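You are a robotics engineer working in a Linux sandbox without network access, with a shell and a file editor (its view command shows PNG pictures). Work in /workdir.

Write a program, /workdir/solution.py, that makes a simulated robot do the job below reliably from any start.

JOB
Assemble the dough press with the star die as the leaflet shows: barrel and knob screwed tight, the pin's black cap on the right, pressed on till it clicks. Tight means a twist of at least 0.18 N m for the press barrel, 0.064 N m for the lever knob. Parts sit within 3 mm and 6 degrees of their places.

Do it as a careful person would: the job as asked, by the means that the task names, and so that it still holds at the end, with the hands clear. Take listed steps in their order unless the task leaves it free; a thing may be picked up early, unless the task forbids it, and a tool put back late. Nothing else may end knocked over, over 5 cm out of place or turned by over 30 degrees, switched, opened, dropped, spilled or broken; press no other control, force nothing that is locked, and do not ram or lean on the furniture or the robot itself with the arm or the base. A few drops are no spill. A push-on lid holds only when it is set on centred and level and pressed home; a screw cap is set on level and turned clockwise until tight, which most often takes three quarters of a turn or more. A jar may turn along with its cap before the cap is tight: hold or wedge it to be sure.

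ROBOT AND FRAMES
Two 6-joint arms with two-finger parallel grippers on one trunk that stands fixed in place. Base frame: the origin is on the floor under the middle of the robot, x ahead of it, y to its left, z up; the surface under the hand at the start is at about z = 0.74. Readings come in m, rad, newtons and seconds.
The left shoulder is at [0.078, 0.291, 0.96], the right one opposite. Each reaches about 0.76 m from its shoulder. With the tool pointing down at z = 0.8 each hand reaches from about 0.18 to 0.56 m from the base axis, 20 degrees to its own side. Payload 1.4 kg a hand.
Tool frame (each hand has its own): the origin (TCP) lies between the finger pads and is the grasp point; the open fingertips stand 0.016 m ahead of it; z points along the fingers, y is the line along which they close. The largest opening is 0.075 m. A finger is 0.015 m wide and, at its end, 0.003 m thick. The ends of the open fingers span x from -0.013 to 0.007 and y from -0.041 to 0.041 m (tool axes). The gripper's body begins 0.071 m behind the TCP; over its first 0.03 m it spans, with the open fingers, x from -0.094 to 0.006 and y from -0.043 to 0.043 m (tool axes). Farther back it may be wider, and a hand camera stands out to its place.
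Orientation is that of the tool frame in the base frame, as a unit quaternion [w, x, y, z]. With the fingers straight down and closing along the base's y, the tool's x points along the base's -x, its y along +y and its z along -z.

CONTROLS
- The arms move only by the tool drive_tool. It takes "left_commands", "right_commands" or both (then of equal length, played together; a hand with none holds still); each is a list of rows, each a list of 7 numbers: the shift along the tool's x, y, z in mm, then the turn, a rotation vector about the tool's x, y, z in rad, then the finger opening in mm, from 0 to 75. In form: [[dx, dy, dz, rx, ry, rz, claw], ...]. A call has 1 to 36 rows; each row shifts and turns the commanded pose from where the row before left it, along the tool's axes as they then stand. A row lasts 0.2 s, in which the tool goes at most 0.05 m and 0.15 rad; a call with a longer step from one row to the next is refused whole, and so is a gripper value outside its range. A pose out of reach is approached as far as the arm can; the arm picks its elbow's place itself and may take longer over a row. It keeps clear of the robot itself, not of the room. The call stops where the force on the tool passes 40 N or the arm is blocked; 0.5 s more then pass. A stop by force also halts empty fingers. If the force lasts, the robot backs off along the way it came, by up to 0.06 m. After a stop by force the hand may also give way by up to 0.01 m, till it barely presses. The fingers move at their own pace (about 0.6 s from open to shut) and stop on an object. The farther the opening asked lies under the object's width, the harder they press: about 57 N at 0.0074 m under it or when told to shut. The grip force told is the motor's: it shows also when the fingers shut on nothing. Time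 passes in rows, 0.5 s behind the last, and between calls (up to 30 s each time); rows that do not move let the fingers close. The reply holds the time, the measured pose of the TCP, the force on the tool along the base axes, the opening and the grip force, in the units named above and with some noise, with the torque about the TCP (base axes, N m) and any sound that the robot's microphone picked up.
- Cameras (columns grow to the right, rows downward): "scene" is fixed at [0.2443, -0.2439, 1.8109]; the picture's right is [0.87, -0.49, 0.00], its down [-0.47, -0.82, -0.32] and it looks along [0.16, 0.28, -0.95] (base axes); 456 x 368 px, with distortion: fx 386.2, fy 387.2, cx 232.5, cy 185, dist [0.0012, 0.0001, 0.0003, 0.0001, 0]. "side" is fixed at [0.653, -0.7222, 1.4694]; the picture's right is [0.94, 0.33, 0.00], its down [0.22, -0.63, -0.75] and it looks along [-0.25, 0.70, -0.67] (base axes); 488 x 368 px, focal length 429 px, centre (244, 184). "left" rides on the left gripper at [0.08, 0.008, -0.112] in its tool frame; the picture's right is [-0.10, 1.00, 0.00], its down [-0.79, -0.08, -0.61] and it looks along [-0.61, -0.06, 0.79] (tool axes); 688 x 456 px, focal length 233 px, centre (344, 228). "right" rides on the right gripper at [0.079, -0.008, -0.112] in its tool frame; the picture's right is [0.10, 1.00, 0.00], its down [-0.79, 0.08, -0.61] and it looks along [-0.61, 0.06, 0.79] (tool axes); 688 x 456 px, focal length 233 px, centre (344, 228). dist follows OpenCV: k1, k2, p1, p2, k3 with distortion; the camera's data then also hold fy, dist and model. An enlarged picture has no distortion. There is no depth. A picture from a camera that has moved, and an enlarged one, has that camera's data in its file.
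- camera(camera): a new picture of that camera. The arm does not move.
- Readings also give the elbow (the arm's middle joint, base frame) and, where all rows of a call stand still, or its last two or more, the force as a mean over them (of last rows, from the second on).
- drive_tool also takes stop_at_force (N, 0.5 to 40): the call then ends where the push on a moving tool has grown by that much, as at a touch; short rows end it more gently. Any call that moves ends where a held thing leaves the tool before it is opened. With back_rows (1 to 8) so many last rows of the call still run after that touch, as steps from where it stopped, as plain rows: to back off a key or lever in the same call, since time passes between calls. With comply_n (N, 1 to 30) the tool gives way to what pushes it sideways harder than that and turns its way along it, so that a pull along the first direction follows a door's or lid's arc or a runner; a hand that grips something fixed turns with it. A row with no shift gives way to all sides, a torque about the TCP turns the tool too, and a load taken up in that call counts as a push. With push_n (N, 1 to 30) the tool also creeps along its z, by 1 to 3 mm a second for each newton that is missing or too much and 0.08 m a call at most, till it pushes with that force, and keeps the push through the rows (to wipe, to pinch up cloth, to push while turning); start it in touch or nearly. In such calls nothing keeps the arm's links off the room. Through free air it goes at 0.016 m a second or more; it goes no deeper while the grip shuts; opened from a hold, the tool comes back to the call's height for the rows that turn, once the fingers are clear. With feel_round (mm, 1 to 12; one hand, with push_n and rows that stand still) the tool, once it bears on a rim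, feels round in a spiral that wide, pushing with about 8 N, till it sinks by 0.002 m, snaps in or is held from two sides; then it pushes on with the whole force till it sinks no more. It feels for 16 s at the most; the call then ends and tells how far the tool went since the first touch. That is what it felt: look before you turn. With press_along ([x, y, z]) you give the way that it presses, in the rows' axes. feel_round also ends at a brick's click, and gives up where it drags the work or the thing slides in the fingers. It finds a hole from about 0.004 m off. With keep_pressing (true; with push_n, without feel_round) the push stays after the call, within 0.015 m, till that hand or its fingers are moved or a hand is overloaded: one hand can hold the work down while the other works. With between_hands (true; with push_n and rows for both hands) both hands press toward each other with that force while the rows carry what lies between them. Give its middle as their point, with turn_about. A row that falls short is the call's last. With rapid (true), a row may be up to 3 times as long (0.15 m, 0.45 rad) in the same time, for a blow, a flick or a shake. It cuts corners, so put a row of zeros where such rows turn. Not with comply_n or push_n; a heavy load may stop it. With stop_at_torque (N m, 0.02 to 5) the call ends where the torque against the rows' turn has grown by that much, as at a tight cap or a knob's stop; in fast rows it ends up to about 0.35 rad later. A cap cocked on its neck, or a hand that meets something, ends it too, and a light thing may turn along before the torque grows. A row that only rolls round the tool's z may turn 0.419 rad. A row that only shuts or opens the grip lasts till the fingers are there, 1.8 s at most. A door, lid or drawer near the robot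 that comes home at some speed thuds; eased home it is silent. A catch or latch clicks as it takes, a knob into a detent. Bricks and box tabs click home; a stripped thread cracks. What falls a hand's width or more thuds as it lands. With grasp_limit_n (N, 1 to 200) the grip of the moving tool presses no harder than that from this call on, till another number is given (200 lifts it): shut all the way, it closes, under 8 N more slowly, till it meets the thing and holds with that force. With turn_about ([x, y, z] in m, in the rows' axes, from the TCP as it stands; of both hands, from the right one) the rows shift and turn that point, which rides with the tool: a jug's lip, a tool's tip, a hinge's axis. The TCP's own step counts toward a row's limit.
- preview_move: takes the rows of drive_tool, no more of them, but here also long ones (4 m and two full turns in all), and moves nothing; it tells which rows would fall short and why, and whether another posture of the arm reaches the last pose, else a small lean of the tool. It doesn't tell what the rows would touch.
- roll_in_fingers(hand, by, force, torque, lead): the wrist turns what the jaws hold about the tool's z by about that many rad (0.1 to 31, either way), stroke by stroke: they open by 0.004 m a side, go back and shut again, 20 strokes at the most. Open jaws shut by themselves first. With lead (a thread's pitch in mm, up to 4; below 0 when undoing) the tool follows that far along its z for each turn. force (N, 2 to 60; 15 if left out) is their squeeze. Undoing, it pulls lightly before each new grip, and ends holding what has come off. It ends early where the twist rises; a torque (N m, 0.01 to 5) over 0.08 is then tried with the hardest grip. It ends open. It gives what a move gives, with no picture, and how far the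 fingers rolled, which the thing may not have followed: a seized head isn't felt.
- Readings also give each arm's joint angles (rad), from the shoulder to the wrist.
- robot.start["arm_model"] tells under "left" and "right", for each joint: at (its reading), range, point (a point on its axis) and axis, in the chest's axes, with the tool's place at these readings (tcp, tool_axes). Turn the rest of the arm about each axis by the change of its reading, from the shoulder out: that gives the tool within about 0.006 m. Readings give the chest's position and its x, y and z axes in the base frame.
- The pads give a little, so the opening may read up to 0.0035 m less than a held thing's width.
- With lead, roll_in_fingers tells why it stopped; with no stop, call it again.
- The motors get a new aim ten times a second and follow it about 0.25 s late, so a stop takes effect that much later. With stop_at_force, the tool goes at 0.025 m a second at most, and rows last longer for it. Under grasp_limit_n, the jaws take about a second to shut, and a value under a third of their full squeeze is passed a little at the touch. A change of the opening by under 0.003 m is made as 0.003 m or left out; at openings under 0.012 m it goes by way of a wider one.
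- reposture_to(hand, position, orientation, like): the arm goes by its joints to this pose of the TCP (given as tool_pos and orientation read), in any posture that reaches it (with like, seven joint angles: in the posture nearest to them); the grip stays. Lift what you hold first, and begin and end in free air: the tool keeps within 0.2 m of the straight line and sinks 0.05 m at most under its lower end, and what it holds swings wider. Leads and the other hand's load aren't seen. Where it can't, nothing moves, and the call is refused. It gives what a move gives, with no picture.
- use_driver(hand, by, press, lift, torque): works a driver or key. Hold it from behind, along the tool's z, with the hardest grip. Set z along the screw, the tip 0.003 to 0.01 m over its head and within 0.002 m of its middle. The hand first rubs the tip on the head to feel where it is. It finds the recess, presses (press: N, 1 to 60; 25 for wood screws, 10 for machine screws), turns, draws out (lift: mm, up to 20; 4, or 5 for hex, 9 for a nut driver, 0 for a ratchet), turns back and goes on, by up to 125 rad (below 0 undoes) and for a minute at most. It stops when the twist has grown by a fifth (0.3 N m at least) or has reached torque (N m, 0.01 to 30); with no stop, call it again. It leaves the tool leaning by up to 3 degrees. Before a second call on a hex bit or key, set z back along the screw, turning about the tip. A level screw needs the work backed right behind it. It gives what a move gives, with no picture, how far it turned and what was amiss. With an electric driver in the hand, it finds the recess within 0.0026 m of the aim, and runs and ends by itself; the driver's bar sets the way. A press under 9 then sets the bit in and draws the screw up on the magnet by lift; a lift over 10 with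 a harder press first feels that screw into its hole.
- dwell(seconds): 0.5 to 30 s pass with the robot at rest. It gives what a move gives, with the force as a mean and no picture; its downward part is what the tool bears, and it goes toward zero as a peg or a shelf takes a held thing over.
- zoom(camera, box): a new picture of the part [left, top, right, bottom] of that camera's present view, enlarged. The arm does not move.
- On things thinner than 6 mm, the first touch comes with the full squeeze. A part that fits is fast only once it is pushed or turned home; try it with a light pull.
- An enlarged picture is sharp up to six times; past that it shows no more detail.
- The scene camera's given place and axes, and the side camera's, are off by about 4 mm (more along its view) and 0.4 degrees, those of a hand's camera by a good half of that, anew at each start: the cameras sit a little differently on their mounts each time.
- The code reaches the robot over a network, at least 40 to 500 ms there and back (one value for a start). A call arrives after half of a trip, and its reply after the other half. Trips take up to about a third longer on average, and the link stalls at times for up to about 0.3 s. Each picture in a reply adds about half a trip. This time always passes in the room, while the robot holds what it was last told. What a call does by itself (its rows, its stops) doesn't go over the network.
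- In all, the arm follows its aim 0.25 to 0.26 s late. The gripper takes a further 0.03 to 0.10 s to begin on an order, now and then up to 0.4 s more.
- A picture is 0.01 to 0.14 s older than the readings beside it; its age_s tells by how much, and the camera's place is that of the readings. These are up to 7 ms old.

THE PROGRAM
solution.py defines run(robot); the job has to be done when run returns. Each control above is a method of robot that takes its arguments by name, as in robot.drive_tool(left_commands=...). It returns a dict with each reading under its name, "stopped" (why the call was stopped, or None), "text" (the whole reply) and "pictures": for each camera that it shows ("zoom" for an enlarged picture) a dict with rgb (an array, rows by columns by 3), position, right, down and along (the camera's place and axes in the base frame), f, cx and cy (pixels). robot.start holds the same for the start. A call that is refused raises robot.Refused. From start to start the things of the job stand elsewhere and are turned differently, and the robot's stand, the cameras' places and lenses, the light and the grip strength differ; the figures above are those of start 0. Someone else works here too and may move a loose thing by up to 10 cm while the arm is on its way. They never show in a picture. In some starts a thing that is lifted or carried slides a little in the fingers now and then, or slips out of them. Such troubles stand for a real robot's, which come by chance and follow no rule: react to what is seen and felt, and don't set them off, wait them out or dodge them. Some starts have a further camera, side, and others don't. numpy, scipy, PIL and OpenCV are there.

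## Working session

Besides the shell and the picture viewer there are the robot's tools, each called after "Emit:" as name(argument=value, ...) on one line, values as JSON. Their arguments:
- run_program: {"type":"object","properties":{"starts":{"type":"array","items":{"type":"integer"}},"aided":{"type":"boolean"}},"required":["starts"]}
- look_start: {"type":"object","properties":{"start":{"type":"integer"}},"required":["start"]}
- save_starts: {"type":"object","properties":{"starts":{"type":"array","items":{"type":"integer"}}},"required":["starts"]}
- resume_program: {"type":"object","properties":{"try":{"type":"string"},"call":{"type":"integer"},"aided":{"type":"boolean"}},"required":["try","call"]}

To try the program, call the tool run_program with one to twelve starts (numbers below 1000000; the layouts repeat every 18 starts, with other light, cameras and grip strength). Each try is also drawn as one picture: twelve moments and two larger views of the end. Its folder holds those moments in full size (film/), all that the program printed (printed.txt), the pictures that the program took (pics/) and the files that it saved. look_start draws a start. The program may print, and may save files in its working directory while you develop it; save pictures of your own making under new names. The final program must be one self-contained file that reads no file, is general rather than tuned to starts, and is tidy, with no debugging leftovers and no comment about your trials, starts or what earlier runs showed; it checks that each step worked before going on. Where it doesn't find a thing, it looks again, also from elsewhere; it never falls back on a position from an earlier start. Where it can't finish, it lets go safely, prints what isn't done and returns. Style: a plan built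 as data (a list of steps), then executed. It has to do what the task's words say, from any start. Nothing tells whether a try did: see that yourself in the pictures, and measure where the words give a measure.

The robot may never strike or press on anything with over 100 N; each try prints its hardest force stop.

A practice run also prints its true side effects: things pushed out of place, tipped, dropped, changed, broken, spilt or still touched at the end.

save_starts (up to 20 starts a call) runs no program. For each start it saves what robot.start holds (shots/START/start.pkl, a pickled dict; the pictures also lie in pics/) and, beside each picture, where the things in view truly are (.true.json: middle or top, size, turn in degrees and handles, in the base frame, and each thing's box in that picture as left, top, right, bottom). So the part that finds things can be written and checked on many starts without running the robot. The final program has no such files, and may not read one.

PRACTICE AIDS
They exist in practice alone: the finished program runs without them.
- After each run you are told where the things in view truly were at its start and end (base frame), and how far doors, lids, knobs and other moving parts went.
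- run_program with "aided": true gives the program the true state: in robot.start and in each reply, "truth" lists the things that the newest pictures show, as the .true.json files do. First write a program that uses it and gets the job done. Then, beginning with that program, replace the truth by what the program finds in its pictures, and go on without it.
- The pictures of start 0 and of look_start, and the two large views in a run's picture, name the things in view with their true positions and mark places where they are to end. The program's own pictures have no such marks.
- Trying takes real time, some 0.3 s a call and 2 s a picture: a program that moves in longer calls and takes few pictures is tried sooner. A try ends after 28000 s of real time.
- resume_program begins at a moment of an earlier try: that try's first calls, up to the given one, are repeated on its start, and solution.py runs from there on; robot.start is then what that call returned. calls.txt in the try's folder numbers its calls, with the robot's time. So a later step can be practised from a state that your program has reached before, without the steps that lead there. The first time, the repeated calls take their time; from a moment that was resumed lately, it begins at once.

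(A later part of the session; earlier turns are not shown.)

```bash
cd /workdir; cat src/a_head.py src/b_kin.py src/d_parts.py
```

```text
"""Assembles the dough press. Lengths are in millimetres, angles in radians, poses are 4x4 matrices."""
import itertools
from contextlib import suppress

import cv2
import numpy as np
from scipy.ndimage import maximum_filter1d, median_filter, minimum_filter1d
from scipy.spatial import ConvexHull
from scipy.spatial.distance import cdist
from scipy.spatial.transform import Rotation

TABLE_Z = 740.0
EX, EY, EZ = np.eye(3)
DEG = np.pi / 180


class Trouble(Exception):
    """A step did not work."""


class NoWay(Trouble):
    """A planning function has found no way; it can be asked again when things stand otherwise."""

    def __init__(self, purpose, plan):
        super().__init__(f"no way to {purpose}")
        self.plan = plan


def planned(purpose, plan):
    result = plan()
    if result is None:
        raise NoWay(purpose, plan)
    return result


# ---------------------------------------------------------------- poses

def unit(v):
    v = np.asarray(v, float)
    return v / np.maximum(np.linalg.norm(v, axis=-1, keepdims=True), 1e-12)


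def pose(rotation=None, place=(0, 0, 0)):
    out = np.eye(4)
    if rotation is not None:
        out[:3, :3] = rotation
    out[:3, 3] = place
    return out


def shift(x=0.0, y=0.0, z=0.0):
    return pose(None, (x, y, z))


def turn(axis, angle=1.0):
    return pose(cv2.Rodrigues(np.asarray(axis, float) * angle)[0])


def turns(axis, angles):
    """A stack of turns about one unit axis."""
    angles, cross = np.asarray(angles, float)[..., None, None], np.zeros((4, 4))
    cross[:3, :3] = np.cross(np.eye(3), axis)
    return np.eye(4) + np.sin(angles) * cross + (1 - np.cos(angles)) * cross @ cross


def invert(a):
    return pose(a[:3, :3].T, -a[:3, :3].T @ a[:3, 3])


def carry(a, points):
    points = np.asarray(points, float)
    return points @ np.swapaxes(a[..., :3, :3], -1, -2) + (a[:, None, :3, 3] if a.ndim > 2 else a[:3, 3])


def rotvec(a):
    return Rotation.from_matrix(a[:3, :3]).as_rotvec()


def step_pose(v):
    """Pose of a shift v[:3] and a rotation vector v[3:]."""
    return pose(turn(v[3:6])[:3, :3], v[:3])


def step_between(a, b):
    d = invert(a) @ b
    return np.r_[d[:3, 3], rotvec(d)]


def blend(a, b, share):
    return a @ step_pose(step_between(a, b) * share)


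def yaw_of(a):
    return np.arctan2(a[1, 0], a[0, 0])


def wrap(angle):
    return (angle + np.pi) % (2 * np.pi) - np.pi


def angle_between(u, v):
    return np.arccos(np.clip(unit(u) @ unit(v), -1, 1))


def swing(u, v):
    """The least rotation that takes direction u to direction v."""
    return turn(unit(np.cross(u, v)), angle_between(u, v))


def on_table(x, y, yaw=0.0):
    return shift(x, y, TABLE_Z) @ turn(EZ, yaw)


def down(yaw=0.0, pitch=0.0, lean=0.0):
    """Tool pointing down with its body toward yaw; pitch swings the fingers that way, lean to the left of it."""
    return turn(EZ, yaw) @ turn(EX, lean) @ turn(EY, np.pi - pitch)


# ---------------------------------------------------------------- arm kinematics

SIDES = {"left": 1, "right": -1}
JOINT_LOW = np.array([-2.55, -1.536, -1.536, -1.536, -1.536, -2.059])
JOINT_HIGH = np.array([2.55, 2.059, 1.483, 1.536, 1.536, 2.059])
JOINT_AXES = np.array([EZ, EY, EY, EY, EZ, EX])
LINKS = np.array([[60, 0, 960], [20, 0, 0], [0, 0, 264], [245, 0, 60], [74, 0, 0], [0, 0, 0]], float)
WRIST_TO_TOOL = pose([[0, 0, 1], [0, 1, 0], [-1, 0, 0]], (166.3, 0, -44.0))


def joint_frames(hand, joints):
    """The frames behind each of the six joints, then the tool; joints may be a stack."""
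    frames, frame = [], shift(y=300 * SIDES[hand])
    for link, axis, angle in zip(LINKS, JOINT_AXES, np.transpose(joints)):
        frame = frame @ shift(*link) @ turns(axis, angle)
        frames.append(frame)
    return frames + [frame @ WRIST_TO_TOOL]


def tool_at(hand, joints):
    return joint_frames(hand, joints)[-1]


def joints_for(hand, tool):
    """Joint angles of the elbow-up posture for a tool pose or a stack of them; nan beyond the arm's length."""
    wrist = tool @ invert(WRIST_TO_TOOL)
    x, y, z = (wrist[..., :3, 3] - [60, 300 * SIDES[hand], 960]).T
    base = np.arctan2(y, x)
    r = turns(EZ, -base) @ wrist
    pitch, roll = np.arctan2(-r[..., 2, 0], r[..., 0, 0]), np.arctan2(-r[..., 1, 2], r[..., 1, 1])
    yaw = np.arcsin(np.clip(r[..., 1, 0], -1, 1))
    out, up = np.hypot(x, y) - 20 - 74 * np.cos(pitch), z + 74 * np.sin(pitch)
    upper, fore, span = 264.0, np.hypot(245, 60), np.hypot(out, up)
    with np.errstate(invalid="ignore"):
        shoulder = np.arctan2(out, up) - np.arccos((upper ** 2 + span ** 2 - fore ** 2) / (2 * upper * span))
        elbow = np.arccos((span ** 2 - upper ** 2 - fore ** 2) / (2 * upper * fore)) - np.arctan2(245, 60)
    return np.stack([base, shoulder, elbow, wrap(pitch - shoulder - elbow), yaw, roll], -1)


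def joint_room(joints):
    """How far the nearest joint is from its end; a nearly straight elbow or folded wrist counts as near its end."""
    rooms = np.minimum(joints - JOINT_LOW, JOINT_HIGH - joints).min(-1)
    rooms = np.minimum(rooms, np.minimum(0.5 * (joints[..., 2] + 1.1), 1.35 - np.abs(joints[..., 4])))
    return np.nan_to_num(rooms, nan=-1.0)


def jacobian(hand, joints, point):
    """Speed of a point that rides with the tool (m) and the tool's turning, for each joint's speed."""
    axes = [(frame[:3, :3] @ axis, frame[:3, 3]) for frame, axis in zip(joint_frames(hand, joints), JOINT_AXES)]
    return np.array([np.r_[np.cross(axis, point - origin) / 1000, axis] for axis, origin in axes]).T


# ---------------------------------------------------------------- the parts and the hand

# The stand's frame lies under the middle of its base, with y toward the post and x to the leaflet's right.
BASE_TOP, NECK_TOP, SLOT_FLOOR, POST_TOP = 19.6, 83.9, 168.5, 194.0
BASE_HALF = np.array([55, 107.5])
NECK_Y, POST_Y, POST_HALF, SLOT_HALF, SLOT_END = -7.8, (61.6, 97.2), 20.3, 8.45, 89.8
PIVOT, PIN_SHAFT = np.array([0, 77.8, 179.5]), 54.2
STUD = np.array([0, -69.8, 22.0])

# Each loose part has its frame under the middle of its foot, with z along its axis.
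SHAPES = {
    "stand": [Block("wood", (-55, 55), (-107.5, 107.5), (2.7, BASE_TOP), 2.0),
              Block("wood", (-20.1, 20.1), POST_Y, (BASE_TOP, SLOT_FLOOR), 1.2),
              Block("wood", (-POST_HALF, -SLOT_HALF), POST_Y, (SLOT_FLOOR, POST_TOP), 0.8),
              Block("wood", (SLOT_HALF, POST_HALF), POST_Y, (SLOT_FLOOR, POST_TOP), 0.8),
              Block("wood", (-SLOT_HALF, SLOT_HALF), (SLOT_END, POST_Y[1]), (SLOT_FLOOR, POST_TOP)),
              Block("white", (-30.9, 30.9), (-38.6, POST_Y[0]), (60, 71.9)),
              Turned("white", [(14.8, 71.9), (21.9, 71.9), (21.9, 83), (16.5, NECK_TOP), (14.8, 82.4)], shift(y=NECK_Y), (2, 4)),
              Block("white", (28.5, 35.5), (-39.5, 26.5), (BASE_TOP, 25.6), plain=True),
              Block("white", (-35.5, -28.5), (-39.5, 26.5), (BASE_TOP, 25.6), plain=True),
              Block("white", (-28.5, 28.5), (20.3, 26.5), (BASE_TOP, 25.6), plain=True)],
    "dish": [Turned("rust", [(0, 0), (26.8, 0), (27, 21.4), (24.9, 21.4), (24.9, 2.5), (0, 2.5)], rims=(1, 2, 3))],
    "die": [Turned("yellow", [(0, 0), (14.4, 0), (14.4, 6), (21.5, 6), (21.5, 14), (20.5, 15), (0, 15)], rims=(3, 4, 5))],
    "barrel": [Turned("blue", [(22.8, 0), (27, 0), (27, 22), (24.6, 25), (24.6, 69.7), (18, 69.7), (18, 20), (22.8, 20)],
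                      rims=(0, 1, 4, 5))],
    "piston": [Turned("white", [(0, 0), (16, 0), (17.4, 1.5), (17.4, 42), (12.1, 42), (12.1, 72), (9, 75), (0, 75)],
                      rims=(1, 2, 3, 5, 6))],
    "lever": [Block("green", (-7.95, 7.95), (-84, 84), (0, STUD[2]), 0.9),
              Turned("steel", [(0, 0), (3.9, 0), (3.9, 10.7), (0, 10.7)], shift(*STUD), (2,))],
    "pin": [Turned("steel", [(0, -0.3), (2.45, -0.3), (4, 1.2), (4, PIN_SHAFT), (0, PIN_SHAFT)], rims=(1, 2)),
            Turned("orange", [(0, PIN_SHAFT), (9.85, PIN_SHAFT), (10.85, PIN_SHAFT + 1), (10.85, 68.1), (8.9, 70), (0, 70)],
                   rims=(1, 2, 3, 4))],
    "cap": [Turned("black", [(0, 0), (9.8, 0), (10.8, 1), (10.8, 16.1), (9, 18.1), (0, 18.1)], rims=(1, 2, 3, 4))],
    "knob": [Turned("red", [(0, 0), (8.8, 0), (14.7, 5.4), (17.1, 12.3), (17.1, 21.3), (14.9, 28.2), (9.2, 33.3), (0, 33.3)],
                    smooth=True)],
    "block": [Block("wood", (-22, 22), (-22, 22), (0, 44.7), 1.0)],
}
SHAPES["noodle die"] = [Turned("purple", SHAPES["die"][0].profile, rims=(3, 4, 5))]


def lying(height, middle, tilt=90):
    return shift(z=height) @ turn(EY, tilt * DEG) @ shift(z=-middle)


def upside_down(height):
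    return shift(z=height) @ turn(EX, np.pi)


# The ways in which each thing can rest on a level surface, with its middle over the origin; the usual ones first.
UPRIGHT, IN_BLOCK = np.eye(4), shift(z=5)
RESTS = {
    "stand": [UPRIGHT],
    "pin": [IN_BLOCK, lying(8.3, 35, 82.6)],
    "block": [UPRIGHT],
    "dish": [UPRIGHT],
    "die": [UPRIGHT],
    "barrel": [UPRIGHT, lying(25.5, 35, 93)],
    "piston": [UPRIGHT, lying(17.4, 37)],
    "lever": [UPRIGHT],
    "cap": [UPRIGHT],
    "knob": [UPRIGHT],
    "noodle die": [UPRIGHT],
}


def is_round(name, at):
    """Whether a thing at this pose looks the same from all sides."""
    return isinstance(SHAPES[name][0], Turned) and abs(at[2, 2]) > 0.99


def showing(name, at):
    """A loose thing without the piece of it that is sunk in its block."""
    return Body(SHAPES[name][1:] if name == "pin" and at[2, 2] > 0.9 else SHAPES[name], at)


# Where each part ends, in the stand's frame.
SEATS = {
    "dish": shift(0, -7, BASE_TOP),
    "die": shift(0, NECK_Y, NECK_TOP - 6),
    "barrel": shift(0, NECK_Y, 74.2),
    "piston": shift(0, NECK_Y, NECK_TOP + 9),
    "lever": shift(0, SLOT_END - 84, SLOT_FLOOR),
    "pin": shift(*PIVOT) @ turn(EY, -90 * DEG) @ shift(z=POST_HALF - PIN_SHAFT),
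    "cap": shift(*PIVOT) @ turn(EY, 90 * DEG) @ shift(z=POST_HALF),
    "knob": shift(0, SLOT_END - 84, SLOT_FLOOR) @ shift(*STUD),
}

# How far each part may be off its seat once it is in: shifts (mm) and turns (degrees) in its own frame.
PLAY = {"dish": ((2, 4, 0.3), (0.5, 0.5, 0)), "die": ((0.7, 0.7, 2), (2, 2, 0)), "barrel": ((0.7, 0.7, 2), (1.5, 1.5, 0)),
        "piston": ((0.7, 0.7, 4), (1, 1, 0)), "lever": ((0.5, 2.5, 0.4), (0.7, 0.5, 2)), "pin": ((0.5, 0.5, 3), (1, 1, 0)),
        "cap": ((0.5, 0.5, 3), (1, 1, 0)), "knob": ((0.6, 0.6, 2), (1, 1, 0))}

# Sections of a finger: z, its x from and to, and its thickness at these two edges.
FINGER = np.array([(16, -6.5, 5.5, 3, 3), (-19, -40, 6, 6, 14), (-43, -86, 6, 10, 26), (-66, -92, 6, 14, 33)], float)
HAND_BALLS = np.array([(x, y, -80, 18) for x in (-82, -57, -32, -7) for y in (-34, -11, 11, 34)]
                      + [(-75, y, -95, 22) for y in (-14, 14)] + [(-44, 0, z, 38) for z in (-110, -140, -170)]
                      + [(x, 0, -122, 14) for x in (5, 25, 45, 65)] + [(88, 0, -123, 27)], float)


def finger_section(z):
    low, high, thin, thick = [np.interp(-z, -FINGER[:, 0], column) for column in FINGER[:, 1:].T]
    return np.array([(low, 0, z), (high, 0, z), (high, thick, z), (low, thin, z)])


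def finger_skin():
    points = []
    for z in (16, 10, 4, -3, -11, -21, -33, -45, -56, -66):
        corners = finger_section(z)
        for a, b in zip(corners, np.roll(corners, -1, 0)):
            points += list(np.linspace(a, b, 1 + int(np.linalg.norm(b - a) / (11 - z / 8)), endpoint=False))
    return np.array(points)


FINGER_SKIN = finger_skin()


def hand_balls(gap):
    """Balls that cover the hand, in the tool frame, with its fingers this far apart."""
    skin = np.c_[FINGER_SKIN + [0, gap / 2, 0], np.clip(-FINGER_SKIN[:, 2] / 20, 0, 3)]
    return np.r_[skin, skin * [1, -1, 1, 1], HAND_BALLS]


def hand_shapes(gap):
    """The hand as far as it hides things from its own camera."""
    pieces = [np.r_[finger_section(a), finger_section(b)] + [0, gap / 2, 0] for a, b in zip(FINGER[:, 0], FINGER[1:, 0])]
    return ([Convex("hand", piece * [1, sign, 1]) for sign in (-1, 1) for piece in pieces]
            + [Block("hand", (-96, 8), (-48, 48), (-101, -64), plain=True)])


def link_balls(frames):
    """Balls that cover the links, for a stack of joint frames."""
    local = [(1, [(0, 0, z, 48) for z in (130, 200, 264)]), (2, [(x, 0, 55, 50) for x in (50, 115, 180, 245)]),
             (3, [(40, 0, 40, 48), (74, 0, 65, 48), (74, 0, 0, 45)])]
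    return np.concatenate([carry_balls(frames[i], np.array(balls, float)) for i, balls in local], -2)


# The robot's own plate and pole, and the wall with its door on the left.
ROOM = Body([Block("hand", (-60, 145), (-410, 410), (840, 897)), Block("hand", (-35, 35), (-35, 35), (897, 1500)),
             Block("white", (-400, 1000), (468, 600), (0, 1800)), Block("white", (-400, 200), (395, 600), (995, 1050))],
            np.eye(4))
```

```bash
cd /workdir; cat src/h_survey.py src/i_grips.py
```

```text
# ---------------------------------------------------------------- finding things

GRID = np.stack(np.meshgrid(np.arange(150.0, 901, 5), np.arange(-480.0, 481, 5), [TABLE_Z], indexing="ij"), -1)[:, :, 0]


def on_grid(values, places):
    """The values of the grid's cells at some places, or 0 beyond it."""
    cells = ((places[..., :2] - GRID[0, 0, :2])[..., ::-1] / 5).astype(np.float32)
    found = cv2.remap(values.astype(np.float32), cells.reshape(len(cells), -1, 2), None, cv2.INTER_LINEAR)
    return found.reshape(places.shape[:-1])


def telltale(name):
    """The shape by whose paint a thing is sought."""
    return SHAPES[name][-1 if name == "pin" else 0]


def disc(radius):
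    return cv2.getStructuringElement(cv2.MORPH_ELLIPSE, (2 * radius + 1,) * 2)


class Backdrop:
    """The boards that lean back behind the work: for each y of the grid, the x at which they meet the table."""

    def __init__(self):
        self.foot = np.full(GRID.shape[1], GRID[-1, 0, 0])

    def beyond(self, points):
        return points[..., 0] - np.interp(points[..., 1], GRID[0, :, 1], self.foot)

    def gaps(self, balls):
        return np.minimum(0.82 * (0.7 * (balls[:, 2] - TABLE_Z) - self.beyond(balls)) - balls[:, 3], ROOMY)


class Scan:
    """A whole view from one camera, in which things are sought."""

    def __init__(self, cell, arm=None):
        self.cell, self.arm = cell, arm
        self.view = cell.look(arm) if arm else cell.picture("scene")
        self.features = self.view.features(cv2.GaussianBlur(self.view.rgb, (0, 0), 0.6))
        self.open = np.ones(self.features.shape[:2], np.uint8)
        for hider in (other for other in cell.arms.values() if other is not arm):
            balls = hider.balls(hider.joints, load=hider.load)[0]
            depths = (balls[:, :3] - self.view.eye) @ self.view.at[:3, 2]
            for pixel, radius, depth in zip(self.view.pixels(balls[:, :3]), balls[:, 3], depths):
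                if depth > 60:
                    cv2.circle(self.open, tuple(pixel.astype(int).tolist()), int(self.view.f[0] * (radius + 10) / depth), 0, -1)
        if arm:
            self.open[self.covered([Body(hand_shapes(arm.gap), arm.tool)], 4)] = 0
        self.bare, self.within = self.table_top()

    def covered(self, bodies, margin, paints=PAINTS):
        """The pixels that those shapes of some bodies cover which have one of these paints."""
        mask = np.zeros_like(self.open)
        for body, shape in ((body, shape) for body in bodies for shape in body.shapes if shape.paint in paints):
            points = carry(body.at, shape.balls()[:, :3] if isinstance(shape, Turned) else shape.corners)
            cv2.fillConvexPoly(mask, cv2.convexHull(self.view.pixels(points).clip(-3000, 3000).round().astype(np.int32)), 1)
        return cv2.dilate(mask, disc(margin)) > 0

    def like(self, paint):
        return likeness(self.features, PAINT_VALUES[PAINT_INDEX[paint]], 0.55).astype(np.float32)

    def from_above(self, image):
        return cv2.remap(image.astype(np.float32), self.view.pixels(GRID).astype(np.float32), None, cv2.INTER_LINEAR) > 0.5

    def table_top(self):
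        """The cells of the grid that show bare table, and those that lie within its edges."""
        red, blue, light = np.moveaxis(self.features, -1, 0)
        bare = self.from_above((blue - red > -0.14) & (np.maximum(np.abs(red), np.abs(blue)) < 0.22) & (light > -0.7) & (self.open > 0))
        count, labels, stats, _ = cv2.connectedComponentsWithStats(cv2.erode(bare.astype(np.uint8), disc(3)))
        points = np.argwhere((labels > 0) & (stats[labels, cv2.CC_STAT_AREA] > 300))[:, ::-1]
        within = np.zeros(bare.shape, np.uint8)
        if len(points):
            cv2.fillConvexPoly(within, cv2.convexHull(points.astype(np.int32)), 1)
        return bare, cv2.dilate(within, disc(2)) > 0

    def map_backdrop(self):
        shown = self.from_above(self.open * ~self.covered(self.cell.bodies(), 2))
        pale = self.from_above(self.like("white")) & ~self.bare & shown & (GRID[..., 0] > 560) & (GRID[..., 1] < 300)
        board = cv2.morphologyEx(cv2.morphologyEx(pale.astype(np.uint8), cv2.MORPH_OPEN, disc(1)), cv2.MORPH_CLOSE, disc(2))
        count, labels, stats, _ = cv2.connectedComponentsWithStats(board)
        board = (stats[labels, cv2.CC_STAT_AREA] > 500) & (labels > 0)
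        foot = np.where(board, GRID[..., 0], GRID[-1, 0, 0]).min(0)
        self.cell.backdrop.foot = minimum_filter1d(median_filter(foot, 15), 17) - 3

    def map_clutter(self):
        """Takes whatever else stands on the table for a prism as high as the parts are."""
        cell = self.cell
        shown = self.from_above(self.open * ~self.covered(cell.bodies(), 3))
        occupied = shown & self.within & ~self.bare & (cell.backdrop.beyond(GRID) < -10)
        count, labels = cv2.connectedComponents(cv2.morphologyEx(occupied.astype(np.uint8), cv2.MORPH_OPEN, disc(3)))
        outlines = [GRID[cv2.dilate((labels == label).astype(np.uint8), disc(2)) > 0] for label in range(1, count)]
        cell.clutter = [Body([Convex("white", np.r_[points, points + 66 * EZ])], np.eye(4))
                        for points in (points[ConvexHull(points[:, :2]).vertices] for points in outlines)]
        edged = np.pad(self.within.astype(np.uint8), 1)
        cell.inland = np.maximum(cell.inland, 5 * cv2.distanceTransform(edged, cv2.DIST_L2, 5)[1:-1, 1:-1])

    def patches(self, name, like):
        """The pixels in the middle of the likeliest patches of a thing's paint."""
        size = np.ptp(telltale(name).corners, axis=0)[:2].prod() ** 0.5
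        blur = max(0.3 * size * self.view.f[0] / (self.view.eye[2] - TABLE_Z), 1.0)
        heap = cv2.GaussianBlur(like, (0, 0), blur) - 0.7 * cv2.GaussianBlur(like, (0, 0), 2.5 * blur)
        peaks = np.argwhere((heap == cv2.dilate(heap, disc(int(2 * blur)))) & (heap > max(0.06, 0.3 * heap.max())))
        return peaks[np.argsort(-heap[tuple(peaks.T)])[:4], ::-1]

    def match(self, body, paint, like, others):
        """Slides a body over the table to where its paint best covers a patch; returns how well, and the pose."""
        pixels = self.view.pixels(body.corners())
        middle, step = (pixels.min(0) + pixels.max(0)) / 2, max(np.ptp(pixels, axis=0).max() / 30, 0.7)
        grid = middle + step * np.stack(np.meshgrid(*[np.arange(-32, 33)] * 2), -1)
        _, number, paints = self.view.cast([body] + others, grid[14:-14, 14:-14].reshape(-1, 2))
        mask = ((number >= 0) & (number < len(body.shapes)) & (paints == PAINT_INDEX[paint])).reshape(37, 37).astype(np.float32)
        patch = cv2.remap(like, grid.astype(np.float32), None, cv2.INTER_LINEAR)
        merits = cv2.matchTemplate(patch, 1.8 * mask - 0.8 * cv2.dilate(mask, disc(3)), cv2.TM_CCORR) / max(mask.sum(), 20)
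        best = np.array(np.unravel_index(merits.argmax(), merits.shape))[::-1] - 14
        a, b = self.view.at_height([middle, middle + step * best], body.corners()[:, 2].mean())
        return merits.max(), shift(*b - a) @ body.at

    def support(self, pixel, height):
        """The pose of the spot, on the table or on the stand's base, under a point that is seen at some height."""
        x, y, _ = place = self.view.at_height(pixel, TABLE_Z + BASE_TOP + height)
        if self.cell.knows("stand") and (np.abs(carry(invert(self.cell.stand), place)[:2]) < BASE_HALF).all():
            return on_table(x, y) @ shift(z=BASE_TOP)
        return on_table(*self.view.at_height(pixel, TABLE_Z + height)[:2])

    def guesses(self, name):
        """Poses that a thing may have, the likeliest first."""
        cell, paint = self.cell, telltale(name).paint
        others = cell.bodies([name] + ([] if cell.knows("stand") else ["stand", *cell.mounted]))
        alike = [other for other, value in PAINTS.items() if likeness(np.array(value), PAINT_VALUES[PAINT_INDEX[paint]]) > 0.2]
        like = self.like(paint) * self.open * ~self.covered(others, 1, alike)
        places = self.view.at_height(np.stack(np.meshgrid(*map(np.arange, self.view.size)), -1), TABLE_Z + 15)
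        like *= on_grid((self.within | (cell.inland > 0)).astype(np.float32), places) * (cell.backdrop.beyond(places) < 5)
        pixels, found = self.patches(name, like), []
        if name == "block" and "pin" in cell.loose:
            pixels = np.r_[pixels, [self.view.pixels(carry(cell.loose["pin"], (0, 0, 17)))]]
        for pixel, rest in itertools.product(pixels, RESTS[name]):
            middle = carry(rest, telltale(name).corners.mean(0))
            spot = self.support(pixel, middle[2])
            yaws = [0] if is_round(name, rest) else np.arange(0, 90 if name == "block" else 360, 15) * DEG
            tried = [self.match(showing(name, spot @ turn(EZ, yaw) @ shift(*-middle[:2]) @ rest), paint, like, others) for yaw in yaws]
            merits = np.array([merit for merit, _ in tried])
            found += [tried[i] for i in np.flatnonzero(merits == maximum_filter1d(merits, 7, mode="wrap"))]
        least = max([0.2] + [0.6 * merit for merit, _ in found])
        return [at for merit, at in sorted(found, key=lambda pair: -pair[0])[:10] if merit > least]

    def locate(self, name):
        """The pose of a thing, made out in enlarged views of its likeliest places, or None."""
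        cell, best, view = self.cell, None, None
        riders = cell.mounted if name == "stand" else {}
        for at in self.guesses(name):
            body = showing(name, at)
            if view is None or not view.inside(view.pixels(body.corners())).all():
                view = cell.look(self.arm, [body], 30) if self.arm else cell.picture("scene", self.view, around([body], 30), 5.0)
            others = cell.hiding([name, *riders]) + [Body(SHAPES[rider], at @ seat) for rider, seat in riders.items()]
            fit = Fit([view], body, on_its_support(body, 4.0, 6.0), others)
            if fit.good and fit.merit > 0.42 and (best is None or fit.merit > best.merit):
                best = fit
        return best and best.at

    def is_gone(self, name):
        body = showing(name, self.cell.loose[name])
        if not self.view.inside(self.view.pixels(body.corners().mean(0))) or not self.open[self.covered([body], 0)].all():
            return False
        cover, shown = self.view.cover(body, self.cell.bodies([name]))
        return shown > 0.6 and cover < 0.2

    def update(self):
        """Seeks whatever is unknown or has left its place."""
        cell = self.cell
        for name in [name for name in cell.loose if self.is_gone(name)]:
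            del cell.loose[name]
        for name in RESTS:
            at = None if cell.knows(name) or (cell.lost_stand and name != "stand") else self.locate(name)
            if at is not None and name == "stand":
                cell.calibration.set_stand(at, 5.0 if self.arm or cell.calibration.learned else 1.0)
                cell.lost_stand = False
            elif at is not None:
                cell.loose[name] = at


def tuck(cell, arm):
    """Folds an arm out of the scene camera's sight of the table."""
    side = SIDES[arm.hand]
    cell.rest(arm, shift(112, 180 * side, 1010) @ down(-66 * DEG * side))


def viewpoints(cell, arm, target, distances=(110, 150, 200)):
    """Free tool poses from which a hand's camera sees a place, and their postures."""
    heading = np.arctan2(target[1] - 300 * SIDES[arm.hand], target[0] - 60)
    tools = np.array([shift(*target) @ down(heading + yaw * DEG, pitch * DEG, lean * DEG) @ shift(20, 0, -distance)
                      for yaw, pitch, lean, distance in itertools.product(range(-45, 46, 15), range(0, 51, 10), (-20, 0, 20), distances)])
    joints = arm.joints_for(tools)
    tools = tools[(joint_room(joints) > 0.15) & (np.abs(np.nan_to_num(joints[:, 5])) < 1.3)]
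    if len(tools):
        tools = tools[np.minimum(*cell.clearance(arm, arm.joints_for(tools), later=True)) > 24]
    return tools, arm.joints_for(tools)


LOOKOUTS = [(380, 60), (400, 260), (560, 130)]


def overview(cell):
    """Takes in the scene camera's view, with the empty hands out of its way."""
    empty = [arm for arm in cell.arms.values() if not arm.part]
    for arm in empty:
        tuck(cell, arm)
    scan = Scan(cell)
    if not cell.inland.any():
        scan.map_backdrop()
    scan.update()
    if len(empty) == 2 and cell.knows("stand"):
        scan.map_backdrop()
        scan.map_clutter()


def survey(cell, wanted):
    """Finds everything with the scene camera; the hands' cameras go on to seek those wanted things that it misses."""
    overview(cell)
    for (x, y), arm in itertools.product(LOOKOUTS, cell.arms.values()):
        if arm.part or all(map(cell.knows, wanted)):
            continue
        tools, joints = viewpoints(cell, arm, (x, y * SIDES[arm.hand], TABLE_Z + 90), (170, 220))
        high = tools[:, 2, 3] > TABLE_Z + POST_TOP + 40
        if high.any():
            cell.travel(arm, tools[high][np.argmax(joint_room(joints[high]) + cell.random.normal(0, 0.1, high.sum()))])
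            Scan(cell, arm).update()
            overview(cell)
    missing = [name for name in wanted if not cell.knows(name)]
    if missing:
        raise Trouble("not found: " + ", ".join(missing))


# ---------------------------------------------------------------- how the parts are held

ROLLS = turns(EZ, np.arange(24) * -15 * DEG)
HOVER = 45.0


def holds(width, point, depth, tilts, liked=25, headings=(0,), dislike=0.0):
    """Ways to hold a part: the middle of the pads, depth along the fingers, meets a point of it."""
    return [(shift(*point) @ down(heading * DEG, tilt * DEG) @ shift(2.5, 0, -depth), width, dislike + 0.003 * abs(tilt - liked))
            for tilt in tilts for heading in headings]


class Handling:
    """The ways to hold a part; those of makeshift only serve to shift it on the table."""

    def __init__(self, ways, makeshift=(), squeeze=30.0, lift=HOVER, spare=26.0, rolls=ROLLS):
        self.holds, self.widths, self.dislike = map(np.array, zip(*ways, *makeshift))
        self.proper = np.arange(len(self.holds)) < len(ways)
        self.squeeze, self.lift, self.rolls = squeeze, lift, rolls
        self.wide, self.slack = min(self.widths[0] + spare, OPEN), self.widths[0] + 12


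HANDLING = {
    "dish": Handling(holds(54, (0, 0, 14), 6, range(0, 51, 10)) + holds(54, (0, 0, 15), 9, range(0, 51, 10), dislike=0.08), squeeze=25.0),
    "die": Handling(holds(43, (0, 0, 11.5), 12, range(0, 46, 5), liked=15)),
    "barrel": Handling(holds(49.5, (0, 0, 50), 4, range(-60, 141, 10))
                       + holds(49.5, (0, 0, 46), 11, range(-60, 141, 10), dislike=0.05), spare=15.0),
    "piston": Handling(holds(24, (0, 0, 67.5), 8, range(0, 101, 10))),
    "lever": Handling([way for y in (0, 20, -20) for way in
                       holds(16, (0, y, 11.5), 9, range(-20, 41, 10), headings=(90, -90), dislike=0.001 * abs(y))],
                      holds(8, STUD + 6 * EZ, 12, (15, 30), headings=range(0, 360, 30), dislike=0.25),
                      squeeze=45.0, rolls=ROLLS[:1]),
    "pin": Handling(holds(22, (0, 0, 63), 10, [*range(0, 56, 5), 65, 75, 85]), squeeze=60.0, lift=60.0),
    "cap": Handling(holds(22, (0, 0, 11), 10, range(0, 46, 5)), squeeze=60.0),
    "knob": Handling(holds(34, (0, 0, 18), 8, range(0, 51, 10), liked=15), spare=20.0),
    "stand": Handling(holds(35.6, (0, 79.4, 158), 2, range(-45, 76, 15), liked=0, headings=(0, 180))
                      + holds(40.6, (0, 76, 176), 2, range(-45, 76, 15), liked=0, headings=(90, -90), dislike=0.1),
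                      squeeze=60.0, lift=55.0, rolls=ROLLS[:1]),
    "post": Handling([way for z in (105, 120, 135) for way in
                      holds(35.6, (0, 79.4, z), 3, range(20, 101, 10), liked=55, headings=(180,))],
                     squeeze=40.0, spare=22.0, rolls=ROLLS[:1]),
    "press": Handling([(shift(z=70) @ down(0, tilt * DEG) @ shift(-5.5, 0, -16), 0, 0.003 * tilt) for tilt in range(10, 51, 10)]),
    "nudge": Handling([(shift(0, -2.3, 10) @ down(90 * DEG, tilt * DEG) @ turn(EZ, roll * DEG) @ shift(z=-16), 0, 0.003 * abs(tilt - 40))
                       for tilt in range(25, 66, 10) for roll in (90, -90)], rolls=ROLLS[:1]),
}

# Held by its end, the pin cannot be laid flat; it is let go with its tip on the table.
PUT_DOWN_AS = {name: [UPRIGHT] for name in SEATS} | {"barrel": RESTS["barrel"], "pin": RESTS["pin"][1:]}
PROPPED = {"pin": [lying(21.5, 35, 60)]}


def comfort(*postures):
    """A mark for a set of postures: positive if all of them keep clear of the joints' ends."""
    room = np.min([joint_room(joints) for joints in postures], 0)
    bent = np.nan_to_num(np.abs(postures[0][..., 4:]) @ [0.06, 0.04])
    return np.where(room > 0.07, 0.5 + np.minimum(room, 0.35) - bent, 0.0)


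def backed(tools, back):
    """Tool poses that stand back by a vector, less its part along the line on which the fingers close."""
    out, closing = tools.copy(), tools[..., :3, 1]
    out[..., :3, 3] += back - (closing @ back)[..., None] * closing
    return out


def rate_stances(cell, arm, tools, back, gap, without=(), tries=24):
    """Marks for tool poses (holds by rolls) that are reached along a line from back; 0 where one cannot be."""
    flat = tools.reshape(-1, 4, 4)
    postures = [arm.joints_for(backed(flat, back * share) if gap else shift(*back * share) @ flat) for share in (0, 0.4, 1)]
    marks = comfort(*postures) * (carry_balls(flat, HAND_BALLS) @ [0, 0, 1, -1] > TABLE_Z).all(1)
    rank = np.argsort(np.argsort(-marks.reshape(tools.shape[:2]), 1), 1).ravel()
    marks[rank >= tries] = 0
    for joints in postures:
        left = np.flatnonzero(marks > 0)
        if len(left):
            around, above = cell.clearance(arm, joints[left], gap, without=without, later=True)
            marks[left] = np.where((around > 2) & (above > 1), marks[left] - 0.012 * np.maximum(12 - around, 0) / 2, 0)
    return marks.reshape(tools.shape[:2])


class Stances:
    """For a part at a pose, the best tool pose and its mark for each arm and hold.

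    The tool must also be able to turn the part clockwise by sweep steps. After troubles, the marks vary by chance.
    """

    def __init__(self, cell, name, at, back, gap, without=(), tries=24, sweep=0, hand=None):
        handling, self.at = HANDLING[name], at
        tools = at @ handling.rolls[None] @ handling.holds[:, None]
        marks = np.array([rate_stances(cell, arm, tools, back, gap, without, tries)
                          if hand in (None, arm.hand) and arm.part in (None, name) else np.zeros(tools.shape[:2])
                          for arm in cell.arms.values()])
        marks = np.min([np.roll(marks, -i, 2) for i in range(sweep + 1)], 0)
        marks *= 1 - 0.05 * min(cell.troubles, 4) * cell.random.random(marks.shape)
        self.marks = np.where(marks.max(2) > 0, marks.max(2) - handling.dislike, 0)
        self.tools = tools[np.arange(len(tools)), marks.argmax(2)]


def pick_stances(cell, name):
    return Stances(cell, name, cell.loose[name], HANDLING[name].lift * EZ, HANDLING[name].wide)


def stances_at_stand(cell, name, at, back, gap, **options):
    """The stances for a pose and a way back from it that are given in the stand's frame."""
    return Stances(cell, name, cell.stand @ at, cell.stand[:3, :3] @ back, gap, **options)


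def best_stance(cell, purpose, name, at, back, gap, **options):
    """The best arm for work at a pose in the stand's frame, and its tool pose relative to that one."""
    def plan():
        stances = stances_at_stand(cell, name, at, back, gap, **options)
        index = np.unravel_index(stances.marks.argmax(), stances.marks.shape)
        if stances.marks[index] <= 0:
            return None
        return list(cell.arms.values())[index[0]], invert(stances.at) @ stances.tools[index]

    return planned(purpose, plan)


def in_the_way(cell, name):
    """What a part that is put down has to keep clear of, the way of the dish into the stand included."""
    lane = Body([Block("white", (-45, 45), (-170, -100), (0, 60))], cell.stand)
    return cell.bodies([name]) + cell.clutter + cell.reserved + [cell.backdrop, ROOM] + [lane] * ("dish" not in cell.mounted)


def free_spots(cell, name, radius):
    """Places where a part can be put down for a new grip: one near each arm and one between them."""
    grid = np.array(list(itertools.product(range(290, 561, 15), range(-330, 331, 15), [TABLE_Z + 12])), float)
    room = np.min([thing.gaps(points_as_balls(grid, radius + 25.0)) for thing in in_the_way(cell, name)], 0)
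    room = np.minimum(room, on_grid(cell.inland, grid) - radius - 40)
    reach = np.array([np.hypot(grid[:, 0] - 60, grid[:, 1] - 300 * side) for side in SIDES.values()])
    strains = [np.abs(reach[0] - 350), np.abs(reach[1] - 350), reach.max(0) - 350]
    return [grid[np.argmax(np.minimum(room, 20) + 10 * np.minimum(room + 12, 0) - 0.25 * strain), :2] for strain in strains]


def resting_places(cell, name, rests):
    """The stances at poses in which a part can be put down."""
    radius = {"lever": 60, "barrel": 35, "pin": 35, "piston": 30}.get(name, 22)
    poses = [on_table(x, y, yaw) @ rest for x, y in free_spots(cell, name, radius) for rest in rests
             for yaw in ([0] if is_round(name, rest) else np.arange(0, 360, 20) * DEG)]
    things = in_the_way(cell, name)
    return [Stances(cell, name, at, HOVER * EZ, HANDLING[name].wide, [name], tries=2)
            for at in poses if min(thing.gaps(Body(SHAPES[name], at).balls()).min() for thing in things) > 10]


class Haul:
    """One arm's way with a part: the hold, the tool poses at both ends, and where it rests if this is not yet its seat."""

    def __init__(self, cell, name, start, end, marks, rest=None):
        index = np.unravel_index(marks.argmax(), marks.shape)
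        self.name, self.arm, self.hold, self.mark = name, list(cell.arms.values())[index[0]], index[1], marks.max()
        self.start, self.end, self.rest = start.tools[index] if start else None, end.tools[index], rest


def plan_haul(cell, name, seat=None, rests=None):
    """The next haul that brings a part to the stances at its seat, by way of up to two rests; with no seat, to any rest."""
    handling, holder = HANDLING[name], cell.holder(name)
    if holder:
        start, first = None, np.outer([arm is holder for arm in cell.arms.values()], np.arange(len(handling.holds)) == holder.hold)
    elif name in cell.loose:
        start = pick_stances(cell, name)
        first = start.marks
    else:
        raise Trouble(f"the {name} is lost")
    hauls, onward = [], seat.marks * handling.proper if seat else np.ones(first.shape)
    if first.max() <= 0 or onward.max() <= 0:
        return None
    if seat:
        hauls.append(Haul(cell, name, start, seat, np.minimum(first, onward) * (0.1 if holder and is_askew(holder) else 1)))
        if hauls[0].mark > 0.4:
            return hauls[0]
    rests = resting_places(cell, name, rests or PUT_DOWN_AS[name])
    for _ in range(2 if seat else 1):
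        through = [np.minimum(rest.marks, np.minimum(rest.marks, onward).max()) * 0.75 for rest in rests]
        hauls += [Haul(cell, name, start, rest, np.minimum(first, marks), rest.at) for rest, marks in zip(rests, through)]
        onward = np.max(through + [onward], 0)
    return max((haul for haul in hauls if haul.mark > 0), key=lambda haul: haul.mark, default=None)


def is_askew(arm):
    """Whether a held part has slid far from its hold."""
    hold = HANDLING[arm.part].holds[arm.hold]
    grip = invert(arm.load.at)
    if arm.part == "lever":
        return np.linalg.norm(step_between(hold, grip) * [1, 1, 1, 30, 30, 30]) > 10
    return abs(grip[2, 3] - hold[2, 3]) > 7 or angle_between(grip[2, :3], hold[2, :3]) > 18 * DEG
```

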